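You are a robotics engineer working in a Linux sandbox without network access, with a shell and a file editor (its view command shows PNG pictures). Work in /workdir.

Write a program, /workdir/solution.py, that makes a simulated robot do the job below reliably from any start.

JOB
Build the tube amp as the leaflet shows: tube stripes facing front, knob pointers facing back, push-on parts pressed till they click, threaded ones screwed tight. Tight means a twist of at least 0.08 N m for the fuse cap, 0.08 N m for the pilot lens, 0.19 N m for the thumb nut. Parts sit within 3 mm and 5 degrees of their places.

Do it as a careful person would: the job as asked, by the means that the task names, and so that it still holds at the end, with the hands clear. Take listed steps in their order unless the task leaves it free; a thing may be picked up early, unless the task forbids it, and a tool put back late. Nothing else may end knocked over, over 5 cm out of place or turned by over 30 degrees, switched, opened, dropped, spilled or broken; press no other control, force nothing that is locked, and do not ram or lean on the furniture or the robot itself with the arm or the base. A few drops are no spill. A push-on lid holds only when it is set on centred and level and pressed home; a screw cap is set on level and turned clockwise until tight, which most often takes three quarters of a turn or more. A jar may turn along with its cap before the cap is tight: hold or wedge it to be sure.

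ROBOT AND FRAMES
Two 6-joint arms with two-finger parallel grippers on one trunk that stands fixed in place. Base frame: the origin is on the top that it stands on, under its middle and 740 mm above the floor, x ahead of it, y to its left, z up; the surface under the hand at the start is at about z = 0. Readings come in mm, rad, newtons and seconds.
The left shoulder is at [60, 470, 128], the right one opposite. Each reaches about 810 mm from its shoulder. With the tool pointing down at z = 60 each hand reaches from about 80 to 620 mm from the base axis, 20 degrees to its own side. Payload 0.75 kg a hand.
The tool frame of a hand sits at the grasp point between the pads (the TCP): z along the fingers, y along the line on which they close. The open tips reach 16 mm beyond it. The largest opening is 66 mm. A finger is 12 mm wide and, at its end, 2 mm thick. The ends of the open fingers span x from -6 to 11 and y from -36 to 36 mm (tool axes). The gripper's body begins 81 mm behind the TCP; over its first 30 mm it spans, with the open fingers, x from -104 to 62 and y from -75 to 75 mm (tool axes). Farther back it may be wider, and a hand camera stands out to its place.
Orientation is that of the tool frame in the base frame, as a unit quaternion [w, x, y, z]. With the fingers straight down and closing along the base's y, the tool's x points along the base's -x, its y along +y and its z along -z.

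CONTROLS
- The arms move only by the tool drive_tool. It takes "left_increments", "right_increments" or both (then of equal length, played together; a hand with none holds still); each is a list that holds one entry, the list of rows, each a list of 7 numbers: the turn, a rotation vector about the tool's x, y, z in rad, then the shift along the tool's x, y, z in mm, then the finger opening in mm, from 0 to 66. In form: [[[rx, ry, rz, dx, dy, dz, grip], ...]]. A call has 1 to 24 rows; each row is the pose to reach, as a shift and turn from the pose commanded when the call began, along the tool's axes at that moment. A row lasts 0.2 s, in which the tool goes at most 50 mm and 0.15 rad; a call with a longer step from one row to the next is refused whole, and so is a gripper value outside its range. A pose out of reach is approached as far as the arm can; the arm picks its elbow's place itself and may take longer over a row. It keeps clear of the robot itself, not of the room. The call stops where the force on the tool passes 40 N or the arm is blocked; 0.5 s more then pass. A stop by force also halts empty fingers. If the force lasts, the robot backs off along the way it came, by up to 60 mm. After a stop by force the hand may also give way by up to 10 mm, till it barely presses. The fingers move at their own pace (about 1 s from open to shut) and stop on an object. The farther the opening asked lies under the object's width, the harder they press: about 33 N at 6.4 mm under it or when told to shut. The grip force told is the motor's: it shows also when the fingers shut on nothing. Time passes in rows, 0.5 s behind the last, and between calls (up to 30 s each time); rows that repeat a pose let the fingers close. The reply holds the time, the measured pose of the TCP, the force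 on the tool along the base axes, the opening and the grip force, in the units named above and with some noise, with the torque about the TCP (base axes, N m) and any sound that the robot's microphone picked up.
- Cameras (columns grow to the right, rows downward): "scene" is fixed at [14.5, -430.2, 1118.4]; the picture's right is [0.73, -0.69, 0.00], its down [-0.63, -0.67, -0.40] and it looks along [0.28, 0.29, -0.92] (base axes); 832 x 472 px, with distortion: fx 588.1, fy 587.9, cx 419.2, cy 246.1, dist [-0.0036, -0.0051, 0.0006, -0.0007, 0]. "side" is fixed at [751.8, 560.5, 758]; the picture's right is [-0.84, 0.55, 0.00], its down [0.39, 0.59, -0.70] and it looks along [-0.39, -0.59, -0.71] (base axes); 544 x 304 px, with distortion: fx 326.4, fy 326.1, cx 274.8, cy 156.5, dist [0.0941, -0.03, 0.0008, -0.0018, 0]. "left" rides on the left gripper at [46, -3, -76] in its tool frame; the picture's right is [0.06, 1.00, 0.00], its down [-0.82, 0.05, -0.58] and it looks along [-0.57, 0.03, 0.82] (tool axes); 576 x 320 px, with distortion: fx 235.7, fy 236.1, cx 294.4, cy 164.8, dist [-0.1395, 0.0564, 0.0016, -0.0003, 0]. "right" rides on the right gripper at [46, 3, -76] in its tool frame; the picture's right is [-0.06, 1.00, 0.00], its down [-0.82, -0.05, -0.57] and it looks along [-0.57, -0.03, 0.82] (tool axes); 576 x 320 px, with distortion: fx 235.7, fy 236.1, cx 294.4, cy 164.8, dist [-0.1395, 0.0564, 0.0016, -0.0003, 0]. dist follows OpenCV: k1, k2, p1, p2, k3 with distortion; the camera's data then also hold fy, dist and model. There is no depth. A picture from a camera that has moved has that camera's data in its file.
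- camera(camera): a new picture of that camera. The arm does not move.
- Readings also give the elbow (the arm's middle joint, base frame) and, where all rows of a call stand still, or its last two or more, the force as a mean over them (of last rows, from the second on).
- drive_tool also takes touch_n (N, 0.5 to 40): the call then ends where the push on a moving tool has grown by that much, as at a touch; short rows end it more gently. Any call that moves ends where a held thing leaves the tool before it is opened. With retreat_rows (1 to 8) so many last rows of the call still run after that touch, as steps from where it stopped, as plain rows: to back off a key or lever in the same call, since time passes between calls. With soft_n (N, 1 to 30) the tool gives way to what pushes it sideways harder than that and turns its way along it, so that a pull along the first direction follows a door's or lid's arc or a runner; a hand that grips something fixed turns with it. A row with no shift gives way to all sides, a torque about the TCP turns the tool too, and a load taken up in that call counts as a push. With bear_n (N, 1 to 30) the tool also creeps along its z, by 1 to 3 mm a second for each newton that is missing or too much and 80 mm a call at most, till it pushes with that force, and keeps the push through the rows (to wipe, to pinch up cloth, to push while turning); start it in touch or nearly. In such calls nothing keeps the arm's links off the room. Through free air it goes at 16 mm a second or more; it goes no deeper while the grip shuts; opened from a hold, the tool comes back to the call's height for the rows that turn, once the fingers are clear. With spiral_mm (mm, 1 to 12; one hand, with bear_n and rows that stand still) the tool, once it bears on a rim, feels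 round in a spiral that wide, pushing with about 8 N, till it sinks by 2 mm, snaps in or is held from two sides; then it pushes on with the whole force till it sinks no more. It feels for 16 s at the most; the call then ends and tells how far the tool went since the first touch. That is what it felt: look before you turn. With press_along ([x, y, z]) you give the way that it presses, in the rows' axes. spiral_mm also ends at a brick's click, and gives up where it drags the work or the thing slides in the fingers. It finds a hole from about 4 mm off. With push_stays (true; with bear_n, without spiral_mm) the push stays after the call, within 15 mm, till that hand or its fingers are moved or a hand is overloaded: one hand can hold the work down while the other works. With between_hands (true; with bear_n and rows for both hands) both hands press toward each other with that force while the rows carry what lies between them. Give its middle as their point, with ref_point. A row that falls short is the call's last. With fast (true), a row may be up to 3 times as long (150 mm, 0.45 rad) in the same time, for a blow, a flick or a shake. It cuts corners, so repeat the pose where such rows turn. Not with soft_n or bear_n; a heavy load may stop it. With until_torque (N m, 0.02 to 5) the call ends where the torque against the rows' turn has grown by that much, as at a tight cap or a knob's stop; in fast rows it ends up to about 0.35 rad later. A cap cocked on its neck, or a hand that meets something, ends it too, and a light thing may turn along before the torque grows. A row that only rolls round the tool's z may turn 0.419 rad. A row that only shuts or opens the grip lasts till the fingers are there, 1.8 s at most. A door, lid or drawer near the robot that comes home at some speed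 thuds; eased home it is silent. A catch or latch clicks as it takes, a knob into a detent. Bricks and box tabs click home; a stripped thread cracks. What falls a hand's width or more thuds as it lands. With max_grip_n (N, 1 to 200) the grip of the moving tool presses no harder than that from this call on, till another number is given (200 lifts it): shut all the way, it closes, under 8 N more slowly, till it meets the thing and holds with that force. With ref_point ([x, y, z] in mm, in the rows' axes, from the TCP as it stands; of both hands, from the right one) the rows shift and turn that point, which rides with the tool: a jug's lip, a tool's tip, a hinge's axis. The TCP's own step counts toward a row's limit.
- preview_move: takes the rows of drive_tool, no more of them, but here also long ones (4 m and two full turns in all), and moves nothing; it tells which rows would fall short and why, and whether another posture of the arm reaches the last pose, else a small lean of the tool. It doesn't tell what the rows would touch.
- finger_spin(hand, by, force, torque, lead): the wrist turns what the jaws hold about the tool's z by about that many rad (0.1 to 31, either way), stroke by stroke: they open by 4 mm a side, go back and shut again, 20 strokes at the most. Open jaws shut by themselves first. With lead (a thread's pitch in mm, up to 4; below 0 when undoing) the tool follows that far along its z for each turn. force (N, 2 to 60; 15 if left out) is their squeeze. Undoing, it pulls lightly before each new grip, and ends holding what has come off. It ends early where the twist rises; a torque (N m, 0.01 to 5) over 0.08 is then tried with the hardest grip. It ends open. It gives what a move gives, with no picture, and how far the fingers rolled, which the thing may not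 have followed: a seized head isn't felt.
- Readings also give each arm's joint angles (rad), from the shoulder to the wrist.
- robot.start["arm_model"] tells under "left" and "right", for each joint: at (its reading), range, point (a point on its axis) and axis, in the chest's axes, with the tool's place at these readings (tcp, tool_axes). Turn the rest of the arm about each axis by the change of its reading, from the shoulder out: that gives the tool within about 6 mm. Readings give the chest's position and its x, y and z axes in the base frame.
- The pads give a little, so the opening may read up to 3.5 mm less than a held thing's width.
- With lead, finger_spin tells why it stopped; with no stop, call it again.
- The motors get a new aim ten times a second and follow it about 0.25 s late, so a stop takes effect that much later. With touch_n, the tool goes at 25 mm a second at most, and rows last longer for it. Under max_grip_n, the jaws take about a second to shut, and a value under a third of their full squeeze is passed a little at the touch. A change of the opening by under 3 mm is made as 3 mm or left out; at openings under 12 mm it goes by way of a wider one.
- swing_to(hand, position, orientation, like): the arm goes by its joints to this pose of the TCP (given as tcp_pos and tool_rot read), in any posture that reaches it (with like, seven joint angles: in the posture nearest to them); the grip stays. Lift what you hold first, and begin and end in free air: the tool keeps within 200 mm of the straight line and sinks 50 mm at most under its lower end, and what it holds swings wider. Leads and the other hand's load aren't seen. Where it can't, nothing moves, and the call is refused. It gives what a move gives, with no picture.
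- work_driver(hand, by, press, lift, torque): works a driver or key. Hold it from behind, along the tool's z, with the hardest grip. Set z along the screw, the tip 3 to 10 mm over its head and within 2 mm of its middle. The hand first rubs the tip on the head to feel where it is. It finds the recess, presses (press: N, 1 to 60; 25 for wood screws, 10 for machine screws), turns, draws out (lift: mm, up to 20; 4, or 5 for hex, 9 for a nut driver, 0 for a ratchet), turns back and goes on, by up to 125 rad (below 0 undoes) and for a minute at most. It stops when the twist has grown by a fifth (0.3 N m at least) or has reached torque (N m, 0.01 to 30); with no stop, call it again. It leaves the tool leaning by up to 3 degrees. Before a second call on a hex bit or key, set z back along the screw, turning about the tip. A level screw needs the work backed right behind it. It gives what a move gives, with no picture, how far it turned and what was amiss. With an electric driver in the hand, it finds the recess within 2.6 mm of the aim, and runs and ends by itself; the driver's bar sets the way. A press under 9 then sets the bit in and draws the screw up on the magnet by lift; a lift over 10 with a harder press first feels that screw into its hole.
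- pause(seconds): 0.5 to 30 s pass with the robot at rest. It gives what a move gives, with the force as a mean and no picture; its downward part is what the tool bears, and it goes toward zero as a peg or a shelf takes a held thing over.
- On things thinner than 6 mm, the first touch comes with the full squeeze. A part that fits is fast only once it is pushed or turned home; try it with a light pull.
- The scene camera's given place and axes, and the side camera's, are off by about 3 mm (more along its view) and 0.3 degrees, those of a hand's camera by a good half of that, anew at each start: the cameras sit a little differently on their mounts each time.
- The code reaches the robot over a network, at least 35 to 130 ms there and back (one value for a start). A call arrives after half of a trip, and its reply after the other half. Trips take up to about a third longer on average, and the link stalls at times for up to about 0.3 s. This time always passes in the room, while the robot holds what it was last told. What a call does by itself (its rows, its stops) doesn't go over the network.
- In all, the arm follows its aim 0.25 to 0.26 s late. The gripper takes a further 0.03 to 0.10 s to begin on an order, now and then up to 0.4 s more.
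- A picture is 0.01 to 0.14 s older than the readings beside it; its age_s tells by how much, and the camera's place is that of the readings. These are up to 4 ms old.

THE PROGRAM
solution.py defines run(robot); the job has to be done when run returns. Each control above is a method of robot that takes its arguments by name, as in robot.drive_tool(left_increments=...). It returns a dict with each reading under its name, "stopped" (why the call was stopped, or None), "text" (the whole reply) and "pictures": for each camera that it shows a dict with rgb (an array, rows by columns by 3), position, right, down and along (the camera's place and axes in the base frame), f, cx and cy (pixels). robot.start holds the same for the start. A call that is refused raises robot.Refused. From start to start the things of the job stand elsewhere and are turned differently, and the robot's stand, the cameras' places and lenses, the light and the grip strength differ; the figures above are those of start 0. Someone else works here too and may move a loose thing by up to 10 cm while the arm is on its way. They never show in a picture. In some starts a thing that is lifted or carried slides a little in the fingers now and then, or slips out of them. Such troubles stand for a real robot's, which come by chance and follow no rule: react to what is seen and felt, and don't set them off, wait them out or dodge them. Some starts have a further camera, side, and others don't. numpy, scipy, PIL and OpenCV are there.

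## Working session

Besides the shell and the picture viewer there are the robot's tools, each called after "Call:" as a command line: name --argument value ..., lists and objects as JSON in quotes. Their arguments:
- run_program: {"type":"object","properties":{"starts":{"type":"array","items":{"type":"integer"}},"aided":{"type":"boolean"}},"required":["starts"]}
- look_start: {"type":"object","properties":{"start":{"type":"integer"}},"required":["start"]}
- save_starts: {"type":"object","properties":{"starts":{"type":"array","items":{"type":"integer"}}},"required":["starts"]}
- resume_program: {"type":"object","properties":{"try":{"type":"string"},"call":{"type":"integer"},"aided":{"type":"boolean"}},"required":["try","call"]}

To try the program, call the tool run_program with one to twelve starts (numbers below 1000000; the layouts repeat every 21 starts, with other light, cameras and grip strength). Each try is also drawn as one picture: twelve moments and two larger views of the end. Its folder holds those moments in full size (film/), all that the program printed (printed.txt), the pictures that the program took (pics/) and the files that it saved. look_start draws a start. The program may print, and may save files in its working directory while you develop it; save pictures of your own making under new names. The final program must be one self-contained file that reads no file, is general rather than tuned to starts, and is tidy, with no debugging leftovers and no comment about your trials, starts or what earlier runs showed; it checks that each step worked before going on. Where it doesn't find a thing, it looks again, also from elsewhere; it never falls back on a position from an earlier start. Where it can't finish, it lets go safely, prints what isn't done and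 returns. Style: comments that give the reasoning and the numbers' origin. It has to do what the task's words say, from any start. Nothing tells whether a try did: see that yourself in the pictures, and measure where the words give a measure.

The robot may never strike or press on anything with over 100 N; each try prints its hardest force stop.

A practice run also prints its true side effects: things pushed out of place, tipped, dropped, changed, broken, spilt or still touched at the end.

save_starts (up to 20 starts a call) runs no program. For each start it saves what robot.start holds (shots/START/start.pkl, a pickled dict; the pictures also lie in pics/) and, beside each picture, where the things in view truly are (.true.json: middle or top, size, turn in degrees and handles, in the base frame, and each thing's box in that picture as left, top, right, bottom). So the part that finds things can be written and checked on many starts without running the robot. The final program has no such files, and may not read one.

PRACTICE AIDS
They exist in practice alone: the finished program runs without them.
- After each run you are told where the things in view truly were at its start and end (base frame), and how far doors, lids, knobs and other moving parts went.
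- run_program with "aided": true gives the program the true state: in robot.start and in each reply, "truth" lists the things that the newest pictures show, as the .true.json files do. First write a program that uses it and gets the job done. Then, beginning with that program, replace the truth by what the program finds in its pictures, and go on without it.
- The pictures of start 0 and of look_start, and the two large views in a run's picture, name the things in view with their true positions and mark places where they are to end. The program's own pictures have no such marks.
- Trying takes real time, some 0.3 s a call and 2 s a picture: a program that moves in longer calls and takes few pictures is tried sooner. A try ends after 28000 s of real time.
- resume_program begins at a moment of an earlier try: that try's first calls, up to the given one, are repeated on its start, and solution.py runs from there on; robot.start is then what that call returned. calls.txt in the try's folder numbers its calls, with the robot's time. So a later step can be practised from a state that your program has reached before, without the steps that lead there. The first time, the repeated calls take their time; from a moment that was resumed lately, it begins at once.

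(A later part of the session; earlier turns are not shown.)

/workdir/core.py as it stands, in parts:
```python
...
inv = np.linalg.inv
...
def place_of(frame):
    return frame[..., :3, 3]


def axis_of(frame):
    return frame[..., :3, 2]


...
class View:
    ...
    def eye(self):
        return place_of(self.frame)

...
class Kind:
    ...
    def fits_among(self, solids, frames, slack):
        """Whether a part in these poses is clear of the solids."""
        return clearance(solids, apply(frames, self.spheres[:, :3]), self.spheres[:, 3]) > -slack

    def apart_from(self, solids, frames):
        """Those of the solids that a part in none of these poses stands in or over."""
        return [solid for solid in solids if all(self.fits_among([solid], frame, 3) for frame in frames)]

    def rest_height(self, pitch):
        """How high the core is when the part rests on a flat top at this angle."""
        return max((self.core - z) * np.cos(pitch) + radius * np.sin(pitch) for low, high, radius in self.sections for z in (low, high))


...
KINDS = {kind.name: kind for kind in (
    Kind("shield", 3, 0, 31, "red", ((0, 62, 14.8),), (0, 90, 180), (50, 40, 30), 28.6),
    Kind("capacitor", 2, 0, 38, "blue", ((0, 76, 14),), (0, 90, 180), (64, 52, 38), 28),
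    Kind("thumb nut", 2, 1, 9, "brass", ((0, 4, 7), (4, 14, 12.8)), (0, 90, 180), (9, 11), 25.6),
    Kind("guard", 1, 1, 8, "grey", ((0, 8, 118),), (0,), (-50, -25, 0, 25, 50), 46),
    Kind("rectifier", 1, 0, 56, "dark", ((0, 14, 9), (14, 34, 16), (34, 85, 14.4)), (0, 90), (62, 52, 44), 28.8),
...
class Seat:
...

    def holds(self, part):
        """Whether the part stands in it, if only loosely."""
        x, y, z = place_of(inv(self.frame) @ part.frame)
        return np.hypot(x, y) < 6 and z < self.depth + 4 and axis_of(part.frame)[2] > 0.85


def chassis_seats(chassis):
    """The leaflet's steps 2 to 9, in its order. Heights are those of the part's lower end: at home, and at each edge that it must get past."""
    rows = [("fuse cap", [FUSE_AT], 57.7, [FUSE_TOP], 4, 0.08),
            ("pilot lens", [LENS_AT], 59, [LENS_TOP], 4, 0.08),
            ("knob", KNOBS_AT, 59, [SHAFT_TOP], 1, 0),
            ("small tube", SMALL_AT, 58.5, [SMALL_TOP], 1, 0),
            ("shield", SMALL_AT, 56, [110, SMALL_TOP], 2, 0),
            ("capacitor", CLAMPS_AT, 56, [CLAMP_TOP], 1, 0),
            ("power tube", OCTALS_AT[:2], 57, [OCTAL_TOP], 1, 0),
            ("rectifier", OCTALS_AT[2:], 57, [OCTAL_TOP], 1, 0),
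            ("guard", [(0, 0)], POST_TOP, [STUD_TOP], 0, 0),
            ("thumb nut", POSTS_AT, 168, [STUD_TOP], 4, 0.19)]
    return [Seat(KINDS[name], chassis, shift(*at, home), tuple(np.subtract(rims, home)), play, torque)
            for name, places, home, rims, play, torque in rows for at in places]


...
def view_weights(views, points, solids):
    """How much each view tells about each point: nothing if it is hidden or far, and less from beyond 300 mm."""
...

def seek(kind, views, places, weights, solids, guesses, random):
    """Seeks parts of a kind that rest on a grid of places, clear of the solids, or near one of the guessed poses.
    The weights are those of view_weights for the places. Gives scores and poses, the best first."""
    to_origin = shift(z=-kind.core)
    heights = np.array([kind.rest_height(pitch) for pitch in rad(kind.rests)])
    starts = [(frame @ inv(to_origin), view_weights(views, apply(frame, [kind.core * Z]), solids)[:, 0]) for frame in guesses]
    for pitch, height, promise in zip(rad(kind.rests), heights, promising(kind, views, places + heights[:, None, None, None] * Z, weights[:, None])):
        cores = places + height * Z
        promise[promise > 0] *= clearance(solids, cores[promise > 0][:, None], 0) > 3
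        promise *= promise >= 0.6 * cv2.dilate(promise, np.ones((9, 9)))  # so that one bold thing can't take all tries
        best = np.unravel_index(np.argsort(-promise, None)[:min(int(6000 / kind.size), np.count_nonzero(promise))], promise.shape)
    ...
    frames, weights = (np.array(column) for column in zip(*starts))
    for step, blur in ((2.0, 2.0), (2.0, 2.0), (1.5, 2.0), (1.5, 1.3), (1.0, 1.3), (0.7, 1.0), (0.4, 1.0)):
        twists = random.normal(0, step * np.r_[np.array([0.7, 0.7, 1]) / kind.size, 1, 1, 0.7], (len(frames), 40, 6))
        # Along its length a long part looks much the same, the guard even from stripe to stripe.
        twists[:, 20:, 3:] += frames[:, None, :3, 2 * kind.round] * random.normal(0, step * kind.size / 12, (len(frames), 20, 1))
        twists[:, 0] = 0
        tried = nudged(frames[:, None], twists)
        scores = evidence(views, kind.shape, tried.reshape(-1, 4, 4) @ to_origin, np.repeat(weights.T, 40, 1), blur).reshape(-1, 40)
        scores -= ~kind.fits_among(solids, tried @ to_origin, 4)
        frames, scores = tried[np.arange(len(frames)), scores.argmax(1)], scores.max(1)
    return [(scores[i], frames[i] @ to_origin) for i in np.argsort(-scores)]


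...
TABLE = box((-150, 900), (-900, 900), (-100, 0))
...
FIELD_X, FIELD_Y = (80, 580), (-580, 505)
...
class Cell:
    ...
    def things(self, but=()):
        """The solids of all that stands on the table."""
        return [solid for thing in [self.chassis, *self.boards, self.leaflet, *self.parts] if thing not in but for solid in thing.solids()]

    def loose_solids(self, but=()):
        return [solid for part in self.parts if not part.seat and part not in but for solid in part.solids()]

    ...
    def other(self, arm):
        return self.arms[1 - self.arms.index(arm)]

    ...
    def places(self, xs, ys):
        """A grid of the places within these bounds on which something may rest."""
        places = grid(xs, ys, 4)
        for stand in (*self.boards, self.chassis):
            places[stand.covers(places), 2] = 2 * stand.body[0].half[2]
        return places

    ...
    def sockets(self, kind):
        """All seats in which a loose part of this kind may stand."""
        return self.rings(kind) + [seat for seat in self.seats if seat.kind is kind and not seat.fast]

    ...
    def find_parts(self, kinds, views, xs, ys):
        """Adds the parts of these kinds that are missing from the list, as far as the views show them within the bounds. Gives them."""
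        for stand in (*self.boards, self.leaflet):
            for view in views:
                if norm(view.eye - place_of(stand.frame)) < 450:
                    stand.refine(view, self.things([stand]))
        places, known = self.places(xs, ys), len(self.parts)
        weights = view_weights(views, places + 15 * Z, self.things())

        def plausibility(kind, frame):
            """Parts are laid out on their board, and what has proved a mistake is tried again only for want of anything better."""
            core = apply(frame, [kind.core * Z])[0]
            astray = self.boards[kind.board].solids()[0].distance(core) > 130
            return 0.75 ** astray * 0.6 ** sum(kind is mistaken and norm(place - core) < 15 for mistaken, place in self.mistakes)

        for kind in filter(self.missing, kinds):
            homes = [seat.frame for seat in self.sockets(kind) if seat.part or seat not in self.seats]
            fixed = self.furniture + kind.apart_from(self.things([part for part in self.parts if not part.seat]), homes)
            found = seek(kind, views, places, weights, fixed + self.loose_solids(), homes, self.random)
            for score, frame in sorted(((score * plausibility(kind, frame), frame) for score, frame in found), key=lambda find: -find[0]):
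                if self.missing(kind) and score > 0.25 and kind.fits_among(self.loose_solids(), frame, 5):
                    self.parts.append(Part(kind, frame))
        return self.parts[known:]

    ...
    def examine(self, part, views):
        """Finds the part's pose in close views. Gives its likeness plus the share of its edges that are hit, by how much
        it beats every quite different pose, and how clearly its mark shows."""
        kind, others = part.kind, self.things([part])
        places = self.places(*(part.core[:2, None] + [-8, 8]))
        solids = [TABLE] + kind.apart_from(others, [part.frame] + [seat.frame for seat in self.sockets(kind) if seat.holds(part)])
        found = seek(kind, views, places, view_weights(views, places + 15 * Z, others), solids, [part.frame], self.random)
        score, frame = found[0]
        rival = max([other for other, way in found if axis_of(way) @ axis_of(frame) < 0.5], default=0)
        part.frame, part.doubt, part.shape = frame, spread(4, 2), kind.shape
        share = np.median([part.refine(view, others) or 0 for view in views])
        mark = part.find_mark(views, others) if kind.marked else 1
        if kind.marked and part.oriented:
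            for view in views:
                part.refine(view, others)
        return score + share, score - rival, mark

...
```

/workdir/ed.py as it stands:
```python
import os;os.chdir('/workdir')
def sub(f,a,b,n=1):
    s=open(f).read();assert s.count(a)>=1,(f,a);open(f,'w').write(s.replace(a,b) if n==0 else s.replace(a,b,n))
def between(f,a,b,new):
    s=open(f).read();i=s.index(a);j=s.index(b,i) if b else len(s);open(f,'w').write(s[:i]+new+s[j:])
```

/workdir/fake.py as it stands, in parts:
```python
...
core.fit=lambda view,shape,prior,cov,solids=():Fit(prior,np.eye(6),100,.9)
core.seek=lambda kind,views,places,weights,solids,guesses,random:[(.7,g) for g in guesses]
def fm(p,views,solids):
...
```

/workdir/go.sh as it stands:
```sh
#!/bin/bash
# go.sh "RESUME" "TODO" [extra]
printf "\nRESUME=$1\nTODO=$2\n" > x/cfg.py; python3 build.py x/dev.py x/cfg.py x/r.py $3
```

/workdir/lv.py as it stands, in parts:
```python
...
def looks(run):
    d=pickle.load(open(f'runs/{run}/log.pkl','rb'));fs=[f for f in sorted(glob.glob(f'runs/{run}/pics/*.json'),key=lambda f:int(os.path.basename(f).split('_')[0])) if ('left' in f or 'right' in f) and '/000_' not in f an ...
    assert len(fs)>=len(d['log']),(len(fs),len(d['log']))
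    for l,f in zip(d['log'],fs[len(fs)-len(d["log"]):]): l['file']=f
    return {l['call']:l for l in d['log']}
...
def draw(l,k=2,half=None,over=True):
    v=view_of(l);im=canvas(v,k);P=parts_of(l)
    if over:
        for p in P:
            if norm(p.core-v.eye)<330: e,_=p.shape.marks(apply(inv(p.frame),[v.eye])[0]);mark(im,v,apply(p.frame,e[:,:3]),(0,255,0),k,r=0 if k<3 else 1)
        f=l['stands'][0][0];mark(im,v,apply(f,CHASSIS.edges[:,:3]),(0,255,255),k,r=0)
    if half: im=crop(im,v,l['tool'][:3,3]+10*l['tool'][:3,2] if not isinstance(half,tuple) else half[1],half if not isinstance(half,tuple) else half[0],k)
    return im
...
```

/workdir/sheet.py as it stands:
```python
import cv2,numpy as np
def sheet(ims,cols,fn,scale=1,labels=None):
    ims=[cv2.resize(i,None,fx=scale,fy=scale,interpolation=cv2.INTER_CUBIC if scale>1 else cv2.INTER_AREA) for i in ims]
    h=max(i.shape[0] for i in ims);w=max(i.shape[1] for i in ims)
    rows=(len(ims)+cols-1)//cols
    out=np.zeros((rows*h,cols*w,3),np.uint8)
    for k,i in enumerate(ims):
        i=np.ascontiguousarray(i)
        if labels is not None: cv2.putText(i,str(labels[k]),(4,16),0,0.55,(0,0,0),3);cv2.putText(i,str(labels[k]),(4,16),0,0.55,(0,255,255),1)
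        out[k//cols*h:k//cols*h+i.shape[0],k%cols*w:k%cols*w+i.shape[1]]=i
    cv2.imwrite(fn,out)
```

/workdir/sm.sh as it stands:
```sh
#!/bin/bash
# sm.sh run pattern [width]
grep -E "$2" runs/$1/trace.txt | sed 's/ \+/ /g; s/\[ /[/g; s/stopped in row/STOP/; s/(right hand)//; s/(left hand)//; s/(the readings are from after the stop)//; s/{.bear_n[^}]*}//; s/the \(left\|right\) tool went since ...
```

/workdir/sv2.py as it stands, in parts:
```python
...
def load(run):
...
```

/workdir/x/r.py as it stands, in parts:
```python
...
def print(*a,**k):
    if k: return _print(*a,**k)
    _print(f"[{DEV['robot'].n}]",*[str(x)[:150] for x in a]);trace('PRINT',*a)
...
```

Call:
run_program --starts '[130,133,134,137,141,142,144,143]' --aided true

```text
start 130: the program ran to its end; ended at 2759 s after 1250 calls; force stops 0; side effects: none; picture: runs/036_start130/film.png
truly, at the start (base frame, mm): amp chassis middle [304.0, -70.0, 90.0], turned -85.0 degrees; tube guard middle [343.0, -455.0, 24.0], turned 1.0 degrees; small tube middle [233.0, 313.0, 38.0], turned -92.0 degrees; tube shield middle [361.0, 307.0, 39.0], turned -92.0 degrees; small tube middle [231.0, 251.0, 38.0], turned -92.0 degrees; tube shield middle [376.0, 247.0, 23.0], turned 32.0 degrees; small tube middle [228.0, 189.0, 38.0], turned -92.0 degrees; tube shield middle [356.0, 183.0, 39.0], turned -92.0 degrees; power tube middle [295.0, 248.0, 56.0], turned -67.0 degrees; power tube middle [292.0, 186.0, 56.0], turned -127.0 degrees; rectifier tube middle [306.0, 463.0, 15.0], turned 103.0 degrees; filter capacitor middle [415.0, 327.0, 22.0], turned 141.0 degrees; filter capacitor middle [421.0, 212.0, 46.0], turned -92.0 degrees; amp knob middle [246.0, -329.0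, 17.0], turned -139.0 degrees; amp knob middle [306.0, -327.0, 17.0], turned -59.0 degrees; amp knob middle [366.0, -326.0, 17.0], turned -19.0 degrees
truly, at the end (base frame, mm): amp chassis middle [304.0, -70.0, 90.0], turned -85.0 degrees; tube guard middle [304.0, -71.0, 164.0], turned -85.0 degrees; small tube middle [234.0, 28.0, 86.0], turned -28.0 degrees; tube shield middle [234.0, 28.0, 87.0], turned -66.0 degrees; small tube middle [239.0, -18.0, 86.0], turned -58.0 degrees; tube shield middle [243.0, -63.0, 87.0], turned 146.0 degrees; small tube middle [243.0, -63.0, 86.0], turned 119.0 degrees; tube shield middle [239.0, -18.0, 87.0], turned 102.0 degrees; power tube middle [304.0, -70.0, 103.0], turned -99.0 degrees; power tube middle [299.0, -12.0, 103.0], turned -84.0 degrees; rectifier tube middle [309.0, -127.0, 99.0], turned -84.0 degrees; filter capacitor middle [380.0, -92.0, 94.0], turned 78.0 degrees; filter capacitor middle [375.0, -34.0, 94.0], turned -102.0 degrees; amp knob middle [243.0, -188.0, 68.0], turned -86.0 degrees; amp knob middle [235.0, -110.0, 68.0], turned -86.0 degrees; amp knob middle [239.0, -149.0, 68.0], turned -84.0 degrees
[632] Trouble: the shield does not show under the hand.
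[668] Trouble: the shield does not show under the hand.
[679] Trouble: the shield is not where it seemed to be.
['18@1249'] 20 cpu 261 wall 3879

start 133: the program ran to its end; ended at 1534 s after 638 calls; force stops 0; side effects: none; picture: runs/036_start133/film.png
truly, at the start (base frame, mm): amp chassis middle [341.0, -55.0, 90.0], turned 179.0 degrees; tube guard middle [340.0, -455.0, 24.0], turned 0.0 degrees; small tube middle [230.0, 309.0, 38.0], turned -90.0 degrees; tube shield middle [424.0, 266.0, 23.0], turned -159.0 degrees; small tube middle [229.0, 247.0, 38.0], turned -90.0 degrees; tube shield middle [376.0, 227.0, 23.0], turned 26.0 degrees; small tube middle [229.0, 185.0, 38.0], turned -90.0 degrees; tube shield middle [368.0, 163.0, 23.0], turned 45.0 degrees; power tube middle [293.0, 246.0, 56.0], turned -65.0 degrees; power tube middle [293.0, 184.0, 56.0], turned -125.0 degrees; rectifier tube middle [294.0, 308.0, 52.0], turned -75.0 degrees; filter capacitor middle [437.0, 170.0, 22.0], turned 64.0 degrees; filter capacitor middle [421.0, 214.0, 46.0], turned -90.0 degrees; amp knob middle [258.0, -329.0, 17.0], turned -21.0 degrees; amp knob middle [305.0, -327.0, 17.0], turned -60.0 degrees; amp knob middle [365.0, -327.0, 17.0], turned -20.0 degrees
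truly, at the end (base frame, mm): amp chassis middle [340.0, -55.0, 90.0], turned 179.0 degrees; tube guard middle [348.0, -453.0, 24.0], turned 0.0 degrees; small tube middle [230.0, 309.0, 38.0], turned -90.0 degrees; tube shield middle [424.0, 266.0, 23.0], turned -159.0 degrees; small tube middle [229.0, 247.0, 38.0], turned -90.0 degrees; tube shield middle [376.0, 227.0, 23.0], turned 26.0 degrees; small tube middle [229.0, 185.0, 38.0], turned -90.0 degrees; tube shield middle [368.0, 163.0, 23.0], turned 45.0 degrees; power tube middle [293.0, 246.0, 56.0], turned -65.0 degrees; power tube middle [293.0, 184.0, 56.0], turned -125.0 degrees; rectifier tube middle [294.0, 308.0, 52.0], turned -75.0 degrees; filter capacitor middle [437.0, 170.0, 22.0], turned 64.0 degrees; filter capacitor middle [421.0, 214.0, 46.0], turned -90.0 degrees; amp knob middle [266.0, -328.0, 17.0], turned -20.0 degrees; amp knob middle [313.0, -325.0, 17.0], turned -60.0 degrees; amp knob middle [371.0, -267.0, 11.0], turned 4.0 degrees
[168] Trouble: the fuse cap is not where it seemed to be.
[198] Trouble: the fuse cap is not where it seemed to be.
[499] Trouble: the fingers find no room at the pilot lens.
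[507] Trouble: the fingers find no room at the pilot lens.
[516] Trouble: the fingers find no room at the pilot lens.
[545] Trouble: the pilot lens is not where it seemed to be.
[589] Trouble: the pilot lens is not where it seemed to be.
[629] Trouble: the fingers find no room at the pilot lens.
[635] Trouble: the fingers find no room at the pilot lens.
[635] GAVE UP seat 1
['0@491'] 2 cpu 264 wall 1982

start 134: the program ran to its end; ended at 865 s after 308 calls; force stops 0; side effects: none; picture: runs/036_start134/film.png
truly, at the start (base frame, mm): amp chassis middle [307.0, -80.0, 90.0], turned -84.0 degrees; tube guard middle [351.0, -466.0, 24.0], turned 2.0 degrees; small tube middle [244.0, 307.0, 38.0], turned -90.0 degrees; tube shield middle [440.0, 323.0, 23.0], turned -79.0 degrees; small tube middle [244.0, 245.0, 38.0], turned -90.0 degrees; tube shield middle [379.0, 288.0, 23.0], turned -47.0 degrees; small tube middle [244.0, 183.0, 38.0], turned -90.0 degrees; tube shield middle [426.0, 161.0, 23.0], turned 75.0 degrees; power tube middle [308.0, 245.0, 56.0], turned -65.0 degrees; power tube middle [308.0, 183.0, 56.0], turned -125.0 degrees; rectifier tube middle [308.0, 307.0, 52.0], turned -75.0 degrees; filter capacitor middle [494.0, 151.0, 14.0], turned 9.0 degrees; filter capacitor middle [457.0, 236.0, 22.0], turned -95.0 degrees; amp knob middle [251.0, -342.0, 17.0], turned -138.0 degrees; amp knob middle [311.0, -339.0, 17.0], turned -58.0 degrees; amp knob middle [371.0, -337.0, 17.0], turned -18.0 degrees
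truly, at the end (base frame, mm): amp chassis middle [307.0, -80.0, 90.0], turned -84.0 degrees; tube guard middle [352.0, -465.0, 24.0], turned 2.0 degrees; small tube middle [244.0, 307.0, 38.0], turned -90.0 degrees; tube shield middle [440.0, 323.0, 23.0], turned -79.0 degrees; small tube middle [244.0, 245.0, 38.0], turned -90.0 degrees; tube shield middle [379.0, 288.0, 23.0], turned -47.0 degrees; small tube middle [244.0, 183.0, 38.0], turned -90.0 degrees; tube shield middle [426.0, 161.0, 23.0], turned 75.0 degrees; power tube middle [308.0, 245.0, 56.0], turned -65.0 degrees; power tube middle [308.0, 183.0, 56.0], turned -125.0 degrees; rectifier tube middle [308.0, 307.0, 52.0], turned -75.0 degrees; filter capacitor middle [494.0, 151.0, 14.0], turned 9.0 degrees; filter capacitor middle [457.0, 236.0, 22.0], turned -95.0 degrees; amp knob middle [252.0, -341.0, 17.0], turned -138.0 degrees; amp knob middle [312.0, -339.0, 17.0], turned -58.0 degrees; amp knob middle [372.0, -336.0, 17.0], turned -18.0 degrees
[245] Trouble: the fingers find no room at the pilot lens.
[257] Trouble: the fingers find no room at the pilot lens.
[271] Trouble: the fingers find no room at the pilot lens.
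[279] Trouble: the fingers find no room at the pilot lens.
[287] Trouble: the fingers find no room at the pilot lens.
[299] Trouble: the fingers find no room at the pilot lens.
[306] Trouble: the fingers find no room at the pilot lens.
[306] GAVE UP seat 1
['0@231'] 2 cpu 166 wall 1232

start 137: the program ran to its end; ended at 931 s after 403 calls; force stops 0; side effects: none; picture: runs/036_start137/film.png
truly, at the start (base frame, mm): amp chassis middle [313.0, -23.0, 90.0], turned -179.0 degrees; tube guard middle [341.0, -462.0, 24.0], turned 2.0 degrees; small tube middle [240.0, 314.0, 38.0], turned -92.0 degrees; tube shield middle [452.0, 339.0, 23.0], turned -82.0 degrees; small tube middle [237.0, 252.0, 38.0], turned -92.0 degrees; tube shield middle [395.0, 337.0, 23.0], turned 166.0 degrees; small tube middle [235.0, 191.0, 38.0], turned -92.0 degrees; tube shield middle [382.0, 236.0, 23.0], turned 91.0 degrees; power tube middle [301.0, 250.0, 56.0], turned -67.0 degrees; power tube middle [299.0, 188.0, 56.0], turned -127.0 degrees; rectifier tube middle [304.0, 312.0, 52.0], turned -77.0 degrees; filter capacitor middle [442.0, 165.0, 22.0], turned 81.0 degrees; filter capacitor middle [441.0, 255.0, 22.0], turned 150.0 degrees; amp knob middle [241.0, -337.0, 17.0], turned -138.0 degrees; amp knob middle [301.0, -335.0, 17.0], turned -58.0 degrees; amp knob middle [361.0, -333.0, 17.0], turned -18.0 degrees
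truly, at the end (base frame, mm): amp chassis middle [313.0, -23.0, 90.0], turned -179.0 degrees; tube guard middle [341.0, -462.0, 24.0], turned 2.0 degrees; small tube middle [240.0, 314.0, 38.0], turned -92.0 degrees; tube shield middle [452.0, 339.0, 23.0], turned -82.0 degrees; small tube middle [237.0, 252.0, 38.0], turned -92.0 degrees; tube shield middle [395.0, 337.0, 23.0], turned 166.0 degrees; small tube middle [235.0, 191.0, 38.0], turned -92.0 degrees; tube shield middle [382.0, 236.0, 23.0], turned 91.0 degrees; power tube middle [301.0, 250.0, 56.0], turned -67.0 degrees; power tube middle [299.0, 188.0, 56.0], turned -127.0 degrees; rectifier tube middle [304.0, 312.0, 52.0], turned -77.0 degrees; filter capacitor middle [442.0, 165.0, 22.0], turned 81.0 degrees; filter capacitor middle [441.0, 255.0, 22.0], turned 150.0 degrees; amp knob middle [241.0, -337.0, 17.0], turned -138.0 degrees; amp knob middle [301.0, -335.0, 17.0], turned -58.0 degrees; amp knob middle [335.0, -347.0, 17.0], turned -19.0 degrees
[315] Trouble: the right arm was stopped on its way: a pose is out of reach.
[341] Trouble: the right arm was stopped on its way: a pose is out of reach.
[369] Trouble: the right arm was stopped on its way: stopped in row 7 (right hand): the arm was blocked (forearm on the robot's body); the commanded pose is
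[397] Trouble: the right arm was stopped on its way: a pose is out of reach.
[398] Trouble: the right arm can't go straight there.
[399] Trouble: the right arm can't go straight there.
[400] Trouble: the right arm can't go straight there.
[400] GAVE UP seat 1
withdraw Trouble("the right arm can't go straight there")
['0@300'] 2 cpu 111 wall 1324

start 141: the program ran to its end; ended at 2791 s after 1302 calls; force stops 0; side effects: none; picture: runs/036_start141/film.png
truly, at the start (base frame, mm): amp chassis middle [305.0, -60.0, 90.0], turned 0.0 degrees; tube guard middle [340.0, -455.0, 24.0], turned 0.0 degrees; small tube middle [240.0, 307.0, 38.0], turned -90.0 degrees; tube shield middle [432.0, 158.0, 23.0], turned -75.0 degrees; small tube middle [240.0, 245.0, 38.0], turned -90.0 degrees; tube shield middle [368.0, 244.0, 39.0], turned -90.0 degrees; small tube middle [240.0, 183.0, 38.0], turned -90.0 degrees; tube shield middle [368.0, 182.0, 39.0], turned -90.0 degrees; power tube middle [304.0, 244.0, 56.0], turned -65.0 degrees; power tube middle [304.0, 182.0, 56.0], turned -125.0 degrees; rectifier tube middle [304.0, 306.0, 52.0], turned -75.0 degrees; filter capacitor middle [358.0, 324.0, 22.0], turned -32.0 degrees; filter capacitor middle [432.0, 213.0, 46.0], turned -90.0 degrees; amp knob middle [245.0, -327.0, 17.0], turned -140.0 degrees; amp knob middle [305.0, -327.0, 17.0], turned -60.0 degrees; amp knob middle [365.0, -327.0, 17.0], turned -20.0 degrees
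truly, at the end (base frame, mm): amp chassis middle [305.0, -60.0, 90.0], turned 0.0 degrees; tube guard middle [305.0, -61.0, 164.0], turned 180.0 degrees; small tube middle [201.0, -120.0, 86.0], turned 4.0 degrees; tube shield middle [293.0, -120.0, 87.0], turned 154.0 degrees; small tube middle [247.0, -119.0, 86.0], turned 142.0 degrees; tube shield middle [247.0, -120.0, 87.0], turned -65.0 degrees; small tube middle [294.0, -121.0, 86.0], turned -92.0 degrees; tube shield middle [201.0, -120.0, 87.0], turned -20.0 degrees; power tube middle [305.0, -60.0, 103.0], turned -2.0 degrees; power tube middle [247.0, -60.0, 103.0], turned -1.0 degrees; rectifier tube middle [363.0, -60.0, 99.0], turned -1.0 degrees; filter capacitor middle [334.0, 14.0, 94.0], turned 117.0 degrees; filter capacitor middle [276.0, 14.0, 94.0], turned -54.0 degrees; amp knob middle [339.0, -132.0, 68.0], turned 0.0 degrees; amp knob middle [378.0, -133.0, 68.0], turned 0.0 degrees; amp knob middle [417.0, -133.0, 68.0], turned -1.0 degrees
[721] Trouble: the capacitor has not gone home.
[1047] Trouble: the right arm was stopped on its way: stopped in row 6 (right hand): the held thing left the tool; the commanded pose is now the measured one
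['18@1300'] 20 cpu 233 wall 4176

start 142: the program ran to its end; ended at 2906 s after 1367 calls; force stops 1, the hardest at 40 N; side effects: none; picture: runs/036_start142/film.png
truly, at the start (base frame, mm): amp chassis middle [268.0, -47.0, 90.0], turned 7.0 degrees; tube guard middle [340.0, -455.0, 24.0], turned 0.0 degrees; small tube middle [244.0, 307.0, 38.0], turned -90.0 degrees; tube shield middle [368.0, 317.0, 23.0], turned -79.0 degrees; small tube middle [244.0, 245.0, 38.0], turned -90.0 degrees; tube shield middle [372.0, 245.0, 39.0], turned -90.0 degrees; small tube middle [244.0, 183.0, 38.0], turned -90.0 degrees; tube shield middle [449.0, 186.0, 23.0], turned -129.0 degrees; power tube middle [308.0, 245.0, 56.0], turned -65.0 degrees; power tube middle [308.0, 183.0, 56.0], turned -125.0 degrees; rectifier tube middle [308.0, 307.0, 52.0], turned -75.0 degrees; filter capacitor middle [463.0, 330.0, 22.0], turned -82.0 degrees; filter capacitor middle [433.0, 244.0, 22.0], turned -51.0 degrees; amp knob middle [244.0, -314.0, 17.0], turned 150.0 degrees; amp knob middle [305.0, -327.0, 17.0], turned -60.0 degrees; amp knob middle [365.0, -327.0, 17.0], turned -20.0 degrees
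truly, at the end (base frame, mm): amp chassis middle [268.0, -47.0, 90.0], turned 7.0 degrees; tube guard middle [268.0, -47.0, 164.0], turned 7.0 degrees; small tube middle [263.0, -108.0, 86.0], turned 133.0 degrees; tube shield middle [263.0, -108.0, 87.0], turned 115.0 degrees; small tube middle [217.0, -113.0, 86.0], turned -167.0 degrees; tube shield middle [217.0, -113.0, 87.0], turned -73.0 degrees; small tube middle [172.0, -118.0, 86.0], turned 15.0 degrees; tube shield middle [171.0, -118.0, 87.0], turned -46.0 degrees; power tube middle [268.0, -47.0, 103.0], turned 5.0 degrees; power tube middle [210.0, -53.0, 103.0], turned 4.0 degrees; rectifier tube middle [325.0, -40.0, 99.0], turned 6.0 degrees; filter capacitor middle [288.0, 30.0, 94.0], turned 104.0 degrees; filter capacitor middle [231.0, 23.0, 94.0], turned 175.0 degrees; amp knob middle [310.0, -115.0, 68.0], turned 7.0 degrees; amp knob middle [387.0, -106.0, 68.0], turned 7.0 degrees; amp knob middle [348.0, -110.0, 68.0], turned 6.0 degrees
[707] Trouble: the capacitor does not go into its place.
[803] Trouble: the left arm was stopped: stopped in row 4 (left hand): the force on the tool passed its limit at 40 N (the readings are from after the stop)
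['18@1365'] 20 cpu 249 wall 4353

start 144: the program ran to its end; ended at 2934 s after 1348 calls; force stops 3, the hardest at 53 N; side effects: none; picture: runs/036_start144/film.png
truly, at the start (base frame, mm): amp chassis middle [320.0, -77.0, 90.0], turned -90.0 degrees; tube guard middle [350.0, -460.0, 24.0], turned -3.0 degrees; small tube middle [244.0, 307.0, 38.0], turned -90.0 degrees; tube shield middle [446.0, 325.0, 23.0], turned -175.0 degrees; small tube middle [244.0, 245.0, 38.0], turned -90.0 degrees; tube shield middle [438.0, 123.0, 15.0], turned -105.0 degrees; small tube middle [244.0, 183.0, 38.0], turned -90.0 degrees; tube shield middle [386.0, 179.0, 23.0], turned -93.0 degrees; power tube middle [308.0, 245.0, 56.0], turned -65.0 degrees; power tube middle [308.0, 183.0, 56.0], turned -125.0 degrees; rectifier tube middle [308.0, 307.0, 52.0], turned -75.0 degrees; filter capacitor middle [400.0, 335.0, 22.0], turned 33.0 degrees; filter capacitor middle [365.0, 279.0, 22.0], turned 120.0 degrees; amp knob middle [261.0, -328.0, 17.0], turned -143.0 degrees; amp knob middle [321.0, -331.0, 17.0], turned -63.0 degrees; amp knob middle [381.0, -334.0, 17.0], turned -23.0 degrees
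truly, at the end (base frame, mm): amp chassis middle [320.0, -77.0, 90.0], turned -90.0 degrees; tube guard middle [320.0, -76.0, 164.0], turned -90.0 degrees; small tube middle [260.0, 27.0, 86.0], turned 15.0 degrees; tube shield middle [260.0, -19.0, 87.0], turned -34.0 degrees; small tube middle [260.0, -65.0, 86.0], turned 46.0 degrees; tube shield middle [260.0, -65.0, 87.0], turned -1.0 degrees; small tube middle [261.0, -18.0, 86.0], turned -47.0 degrees; tube shield middle [260.0, 27.0, 87.0], turned -30.0 degrees; power tube middle [320.0, -19.0, 103.0], turned -89.0 degrees; power tube middle [320.0, -77.0, 103.0], turned -89.0 degrees; rectifier tube middle [320.0, -135.0, 99.0], turned -90.0 degrees; filter capacitor middle [394.0, -48.0, 94.0], turned 180.0 degrees; filter capacitor middle [394.0, -106.0, 94.0], turned 96.0 degrees; amp knob middle [248.0, -150.0, 68.0], turned -90.0 degrees; amp knob middle [248.0, -111.0, 68.0], turned -90.0 degrees; amp knob middle [248.0, -189.0, 68.0], turned -90.0 degrees
[156] Trouble: the fingers missed the fuse cap.
[165] Trouble: the fuse cap is not where it seemed to be.
[211] Trouble: the right arm was stopped: stopped in row 2 (right hand): the force on the tool passed its limit at 40 N (the readings are from after the sto
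[227] Trouble: the right arm was stopped: stopped in row 2 (right hand): the force on the tool passed its limit at 53 N (the readings are from after the sto
[445] Trouble: the knob is not where it seemed to be.
['18@1346'] 20 cpu 277 wall 4276

start 143: the program ran to its end; ended at 2664 s after 1336 calls; force stops 0; side effects: none; picture: runs/036_start143/film.png
truly, at the start (base frame, mm): amp chassis middle [382.0, -22.0, 90.0], turned -175.0 degrees; tube guard middle [340.0, -455.0, 24.0], turned 0.0 degrees; small tube middle [241.0, 313.0, 38.0], turned -92.0 degrees; tube shield middle [410.0, 161.0, 23.0], turned 0.0 degrees; small tube middle [239.0, 251.0, 38.0], turned -92.0 degrees; tube shield middle [401.0, 281.0, 23.0], turned -142.0 degrees; small tube middle [237.0, 189.0, 38.0], turned -92.0 degrees; tube shield middle [365.0, 185.0, 39.0], turned -92.0 degrees; power tube middle [303.0, 249.0, 56.0], turned -67.0 degrees; power tube middle [301.0, 187.0, 56.0], turned -127.0 degrees; rectifier tube middle [305.0, 311.0, 52.0], turned -77.0 degrees; filter capacitor middle [401.0, 480.0, 14.0], turned -79.0 degrees; filter capacitor middle [430.0, 213.0, 46.0], turned -92.0 degrees; amp knob middle [245.0, -327.0, 17.0], turned -140.0 degrees; amp knob middle [305.0, -327.0, 17.0], turned -60.0 degrees; amp knob middle [365.0, -327.0, 17.0], turned -20.0 degrees
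truly, at the end (base frame, mm): amp chassis middle [382.0, -21.0, 90.0], turned -175.0 degrees; tube guard middle [381.0, -22.0, 164.0], turned 5.0 degrees; small tube middle [434.0, 44.0, 86.0], turned -16.0 degrees; tube shield middle [434.0, 44.0, 87.0], turned 97.0 degrees; small tube middle [480.0, 48.0, 86.0], turned 155.0 degrees; tube shield middle [389.0, 39.0, 87.0], turned 176.0 degrees; small tube middle [388.0, 40.0, 86.0], turned -129.0 degrees; tube shield middle [480.0, 48.0, 87.0], turned 10.0 degrees; power tube middle [382.0, -21.0, 103.0], turned -175.0 degrees; power tube middle [440.0, -16.0, 103.0], turned -175.0 degrees; rectifier tube middle [324.0, -27.0, 99.0], turned -175.0 degrees; filter capacitor middle [360.0, -98.0, 94.0], turned -84.0 degrees; filter capacitor middle [418.0, -93.0, 94.0], turned -53.0 degrees; amp knob middle [303.0, 44.0, 68.0], turned -174.0 degrees; amp knob middle [342.0, 47.0, 68.0], turned -172.0 degrees; amp knob middle [264.0, 40.0, 68.0], turned -173.0 degrees
[867] Trouble: the right arm was stopped on its way: stopped in row 1 (right hand): the held thing left the tool; the commanded pose is now the measured one
['18@1334'] 20 cpu 228 wall 3938
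```

```bash
cd /workdir; ./sm.sh 036_start134 "SEAT|EXAMINE|INSPECT|FIND_PARTS|PRINT|PLAN" 170 | grep -v "FILL TROUBLE" | head -24; ./sm.sh 036_start133 "SEAT|INSPECT|FIND_PARTS|PRINT|PLAN" 170 | grep -v "FILL TROUBLE\|PLAN_STROKE" | head -44
```

```text
[124] FIND_PARTS missing [] guard@[357. -457. 28.] ax[-0. 0. 100.] rectifier@[309. 315. 65.] ax[3. 1. 100.] pilot lens@[444. -382. 13.] ax[46. 22. -86.] fuse cap@[393. -3
[128] EXAMINE pilot lens v2 [127, 30, 100]
[128] EXAMINE fuse cap v2 [94, 13, 100]
[128] INSPECT pilot lens@[444. -384. 4.] ax[2. -23. -97.] 
[128] SEAT 0 fuse cap
[133] EXAMINE fuse cap v2 [137, 18, 100]
[133] INSPECT fuse cap@[392. -399. 21.] ax[-97. -25. -0.] 
[133] PLAN fuse cap right cost 4.8 tilt 31/60 at [-2.1 -0.3 29.2] to [440.9 -325.3 8.3] stroke 0.0
[154] EXAMINE fuse cap v2 [120, 11, 100]
[154] INSPECT fuse cap@[441. -325. 38.] ax[0. 0. 100.] 
[154] PLAN fuse cap right cost 1.1 tilt 15/15 at [0.1 0.6 25.6] to seat stroke 2.4
[178] PLAN_STROKE left cost 0.6 tilt 15 stroke 5.2
[192] PLAN_STROKE left cost 0.6 tilt 15 stroke 5.2
[205] PLAN_STROKE left cost 0.6 tilt 15 stroke 5.2
[219] PLAN_STROKE left cost 0.6 tilt 15 stroke 5.2
[231] CHECK_SEATED 0.7 rel[-0.1 0.1 0.7] tilt0.1 yaw135 
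[231] SEAT 1 pilot lens
[238] EXAMINE pilot lens v2 [107, 17, 100]
[241] EXAMINE pilot lens v3 [107, 19, 100]
[243] EXAMINE pilot lens v4 [108, 16, 100]
[245] EXAMINE pilot lens v5 [111, 23, 100]
[245] INSPECT pilot lens@[443. -379. 4.] ax[-20. 11. -97.] 
[245] PLAN_PUSH TROUBLE the fingers find no room at the pilot lens
[245] PRINT Trouble: the fingers find no room at the pilot lens.
[118] FIND_PARTS missing [] guard@[339. -456. 27.] ax[-0. 0. 100.] rectifier@[290. 308. 65.] ax[1. -1. 100.] pilot lens@[428. -384. 13.] ax[18. -34. -92.] fuse cap@[491. 
[126] INSPECT pilot lens@[429. -382. 1.] ax[8. 9. -99.] 
[126] SEAT 0 fuse cap
[140] INSPECT fuse cap@[493. -398. 4.] ax[-21. -7. -98.] 
[140] PLAN fuse cap right cost 33.5 tilt 3/2 at [0.6 -0.3 21.6] to [73.9 -228. 36.8] stroke 0.0
[168] INSPECT TROUBLE the fuse cap@[68. -228. 2.] ax[-9. -8. -99.] 
[168] PRINT Trouble: the fuse cap is not where it seemed to be.
[177] FIND_PARTS missing [] fuse cap@[148. -336. 17.] ax[-10. -3. -99.]
[185] INSPECT TROUBLE the fuse cap@[142. -341. 8.] ax[-38. 39. -84.] 
[185] FIND_PARTS missing [] fuse cap@[74. -225. 16.] ax[85. 14. 51.]
[190] INSPECT fuse cap@[68. -227. 14.] ax[57. -60. 56.] 
[190] SEAT 0 fuse cap
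[198] INSPECT TROUBLE the fuse cap@[59. -234. 24.] ax[-52. -52. 68.] 
[198] PRINT Trouble: the fuse cap is not where it seemed to be.
[207] FIND_PARTS missing [] fuse cap@[151. -332. 20.] ax[-4. -7. -100.]
[221] INSPECT TROUBLE the fuse cap@[140. -341. 8.] ax[8. -1. -100.] 
[221] FIND_PARTS missing [] fuse cap@[151. -331. 18.] ax[-10. 3. -99.]
[230] INSPECT TROUBLE the fuse cap@[156. -339. 20.] ax[88. -9. 46.] 
[306] FIND_PARTS missing [] fuse cap@[314. -396. 18.] ax[-100. 4. 0.]
[311] INSPECT fuse cap@[313. -395. 20.] ax[-100. -0. 0.] 
[311] SEAT 0 fuse cap
[315] INSPECT fuse cap@[313. -396. 20.] ax[-100. -0. -0.] 
[315] PLAN fuse cap right cost 4.6 tilt 15/15 at [-2.4 -0.2 27.4] to [94. 99.8 12.1] stroke 0.0
[336] INSPECT fuse cap@[79. 125. 13.] ax[-50. 87. 0.] 
[336] PLAN fuse cap left cost 3.0 tilt 45/45 at [-1.8 0.1 29.8] to seat stroke 1.6
[491] CHECK_SEATED 0.5 rel[-0.2 -0.2 0.5] tilt0.4 yaw175 
[491] SEAT 1 pilot lens
[499] INSPECT pilot lens@[429. -387. 3.] ax[1. -33. -95.] 
[499] PLAN_PUSH TROUBLE the fingers find no room at the pilot lens
[499] PRINT Trouble: the fingers find no room at the pilot lens.
[503] SEAT 1 pilot lens
[507] INSPECT pilot lens@[429. -380. 4.] ax[-1. 30. -95.] 
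[507] PLAN_PUSH TROUBLE the fingers find no room at the pilot lens
[507] PRINT Trouble: the fingers find no room at the pilot lens.
[510] SEAT 1 pilot lens
[516] INSPECT pilot lens@[429. -387. 3.] ax[-3. -32. -95.] 
[516] PLAN_PUSH TROUBLE the fingers find no room at the pilot lens
[516] PRINT Trouble: the fingers find no room at the pilot lens.
[519] SEAT 1 pilot lens
[529] INSPECT pilot lens@[430. -385. 6.] ax[35. -27. -90.] 
[529] PLAN_PUSH pilot lens@[430. -385. 6.] ax[35. -27. -90.] right tilt 21 at [409. -395.1 31.3] push [62.5 8.3 0. ]
[545] INSPECT TROUBLE the pilot lens@[490. -382. 7.] ax[73. 20. -65.] 
[545] PRINT Trouble: the pilot lens is not where it seemed to be.
[556] FIND_PARTS missing [] pilot lens@[372. -339. 32.] ax[10. 29. -95.]
```

```bash
cd /workdir && cat > cv.py <<'E'
# cv.py run half x y z calls... : crops round a point, each raw and with overlay
from lv import *
def crops(run,half,p,cs,k=4):
    L=looks(run);ims=[];names=[]
    cs=[c for c in L if cs[0]<=c<=cs[1]] if len(cs)==2 else cs
    nxt={c:min([d for d in L if d>cs[-1]] or [cs[-1]]) for c in cs}
    for c in cs:
        l=dict(L[c]);l['parts']=L[nxt[c]]['parts'];ims.append(draw(l,k,(half,np.array(p,float)),over=False));names.append(f'{run[9:]} {c}')
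    return ims,names
if __name__=='__main__':
    ims=[];names=[]
    for a in sys.argv[2:]:
        run,p,cs=a.split(':');i,n=crops(run,int(sys.argv[1]),eval(p),eval(cs));ims+=i;names+=n
    sheet(ims,min(len(ims),5),'v/a.png',1,names)
E
python3 cv.py 36 "036_start134:444,-382,14:232,245" "036_start133:429,-384,14:492,499" "036_start133:429,-384,14:119,126"
```

```text
(no output)
```

View /workdir/v/a.png

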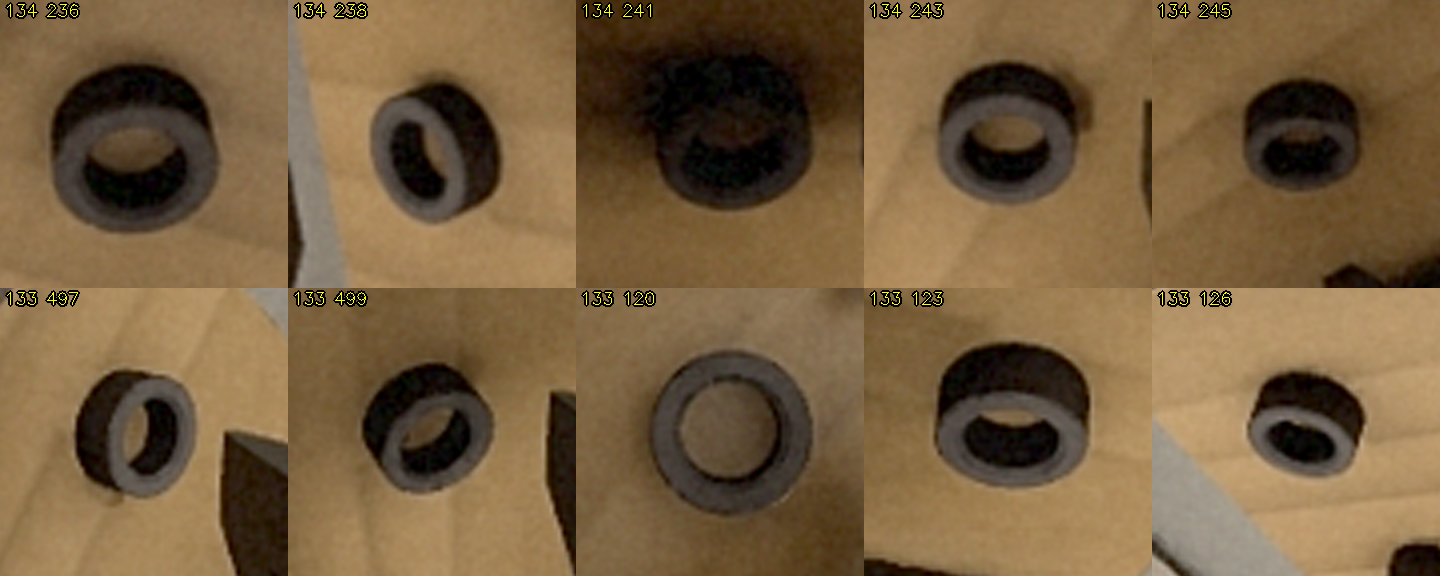

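```bash
cd /workdir && cat > /tmp/e.py <<'E'
import sys;sys.path.insert(0,'/workdir')
from ed import *
T,C,A,H,J,G,S=('src/%s.py'%n for n in('e_things','f_cell','e_arm','h_hands','i_job','g_plan','d_shapes'))
between(T,'    def apart_from(self','    def rest_height','')
between(T,'    def holds(self, part):','def chassis_seats','''    def holds(self, frames):
        """Whether a part in these poses stands in it, if only loosely."""
        x, y, z = np.moveaxis(place_of(inv(self.frame) @ frames), -1, 0)
        return (np.hypot(x, y) < 6) & (z > -6) & (z < self.depth + 4) & (axis_of(frames)[..., 2] > 0.85)


''')
sub(T,'''def seek(kind, views, places, weights, solids, guesses, random):
    """Seeks parts of a kind that rest on a grid of places, clear of the solids, or near one of the guessed poses.
    The weights are those of view_weights for the places. Gives scores and poses, the best first."""''',
'''def seek(kind, views, places, weights, solids, sockets, guesses, random):
    """Seeks parts of a kind that rest on a grid of places or near one of the guessed poses. They are clear of the solids,
    or stand in one of the sockets. The weights are those of view_weights for the places. Gives scores and poses, the best first."""''')
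sub(T,'''        scores -= ~kind.fits_among(solids, tried @ to_origin, 4)
''','''        scores -= ~np.any([kind.fits_among(solids, tried @ to_origin, 4)] + [seat.holds(tried @ to_origin) for seat in sockets], 0)
''')
sub(C,'''            homes = [seat.frame for seat in self.sockets(kind) if seat.part or seat not in self.seats]
            fixed = self.furniture + kind.apart_from(self.things([part for part in self.parts if not part.seat]), homes)
            found = seek(kind, views, places, weights, fixed + self.loose_solids(), homes, self.random)
''','''            homes = [seat for seat in self.sockets(kind) if seat.part or seat not in self.seats]
            found = seek(kind, views, places, weights, self.furniture + self.things(), homes, [seat.frame for seat in homes], self.random)
''')
sub(C,'''        solids = [TABLE] + kind.apart_from(others, [part.frame] + [seat.frame for seat in self.sockets(kind) if seat.holds(part)])
        found = seek(kind, views, places, view_weights(views, places + 15 * Z, others), solids, [part.frame], self.random)
''','''        # A loose neighbour that seems to be in its way may itself be wrongly placed.
        solids = [TABLE] + self.things([other for other in self.parts if not kind.fits_among(other.solids(), part.frame, 3)])
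        found = seek(kind, views, places, view_weights(views, places + 15 * Z, others), solids, self.sockets(kind), [part.frame], self.random)
''')
sub(H,'seat.holds(part)]','seat.holds(part.frame)]')
sub(J,'seat.holds(part)','seat.holds(part.frame)',0)
sub('fake.py','solids,guesses,random','solids,sockets,guesses,random')
E
python3 /tmp/e.py; grep -n "holds(\|apart_from" src/*.py | cut -c1-150; ./go.sh None None; cat > t76.py <<'E'
# survey results offline, small parts only, for many runs
from sv2 import *
for run in sys.argv[1:]:
    c,V,P=load(run);L=looks(run);V=[v for v in V if 'inspect' not in L[v.call]['tag'] and 'look_for' not in L[v.call]['tag'] and v.eye[1]<60]
    ks=[KINDS[n] for n in('thumb nut','guard','knob','pilot lens','fuse cap')]
    F=c.find_parts(ks,V,FIELD_X,(-580,-100));b=c.boards[1].frame
    print(run,'; '.join(f"{p.kind.name[:4]} {'%d,%d,%d'%tuple(p.core)} {'%.1f'%axis_of(p.frame)[2]}" for p in F if p.kind.name!='guard'),flush=True)
E
(python3 t76.py 036_start133 036_start130 036_start141 036_start142 035_start122 & python3 t76.py 036_start134 036_start137 036_start143 036_start144 035_start123; wait)
```

```text
src/e_things.py:220:    def holds(self, frames):
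src/e_things.py:310:        scores -= ~np.any([kind.fits_among(solids, tried @ to_origin, 4)] + [seat.holds(tried @ to_origin) for seat in sockets], 0
src/h_hands.py:86:        stood_in = [seat for seat in self.cell.sockets(part.kind) if seat.holds(part.frame)]
src/i_job.py:20:        return min(loose, key=lambda part: (not seat.holds(part.frame), self.planner.ease(part, part.frame)))
src/i_job.py:127:            if cell.inspect(part) and seat.torque and seat.holds(part.frame) and axis_of(part.frame)[2] > np.cos(rad(8)):
2330 lines
036_start133 thum 139,-341,8 1.0; thum 408,-305,16 1.0; knob 256,-329,19 1.0; knob 303,-328,20 1.0; knob 362,-327,19 1.0; pilo 491,-398,9 -1.0; fuse 376,-375,21 0.0
036_start134 thum 319,-387,16 1.0; thum 191,-295,9 1.0; knob 316,-332,19 1.0; knob 376,-328,19 1.0; knob 256,-334,20 1.0; pilo 393,-397,17 -1.0; fuse 499,-305,6 -1.0
036_start130 thum 269,-385,16 1.0; thum 339,-382,17 1.0; knob 308,-327,20 1.0; knob 368,-324,20 1.0; knob 248,-330,19 1.0; pilo 408,-404,15 -1.0; fuse 483,-296,8 -1.0
036_start137 thum 330,-393,16 1.0; thum 260,-398,15 0.9; knob 238,-342,19 1.0; knob 358,-337,19 1.0; knob 298,-340,19 1.0; pilo 402,-369,24 1.0; fuse 423,-310,18 -0.0
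036_start143 thum 303,-385,16 1.0; thum 164,-304,8 1.0; knob 307,-318,19 1.0; knob 247,-319,19 1.0; knob 367,-319,19 1.0; pilo 400,-377,25 1.0; fuse 430,-294,20 -0.0
036_start141 thum 116,-318,9 1.0; thum 475,-357,11 1.0; knob 243,-328,19 1.0; knob 304,-329,20 1.0; knob 364,-329,19 1.0; pilo 420,-353,24 1.0; fuse 455,-303,20 0.0
036_start144 thum 175,-302,8 1.0; thum 325,-394,16 1.0; knob 262,-329,19 1.0; knob 322,-332,20 1.0; knob 381,-333,19 1.0; pilo 443,-392,25 1.0; fuse 373,-412,20 0.1
036_start142 thum 190,-333,10 1.0; thum 480,-381,7 0.9; knob 245,-307,20 1.0; knob 307,-319,20 1.0; knob 368,-319,19 1.0; pilo 391,-368,25 1.0; fuse 442,-300,19 0.1
035_start122 thum 165,-316,8 1.0; thum 304,-394,16 1.0; knob 248,-329,20 1.0; knob 367,-327,20 1.0; knob 307,-328,20 1.0; pilo 402,-385,27 1.0; fuse 431,-301,18 0.0
035_start123 thum 321,-388,17 1.0; thum 172,-297,8 1.0; knob 258,-323,21 1.0; knob 318,-325,19 1.0; knob 378,-328,20 1.0; pilo 440,-387,26 1.0; fuse 369,-406,21 0.1
```

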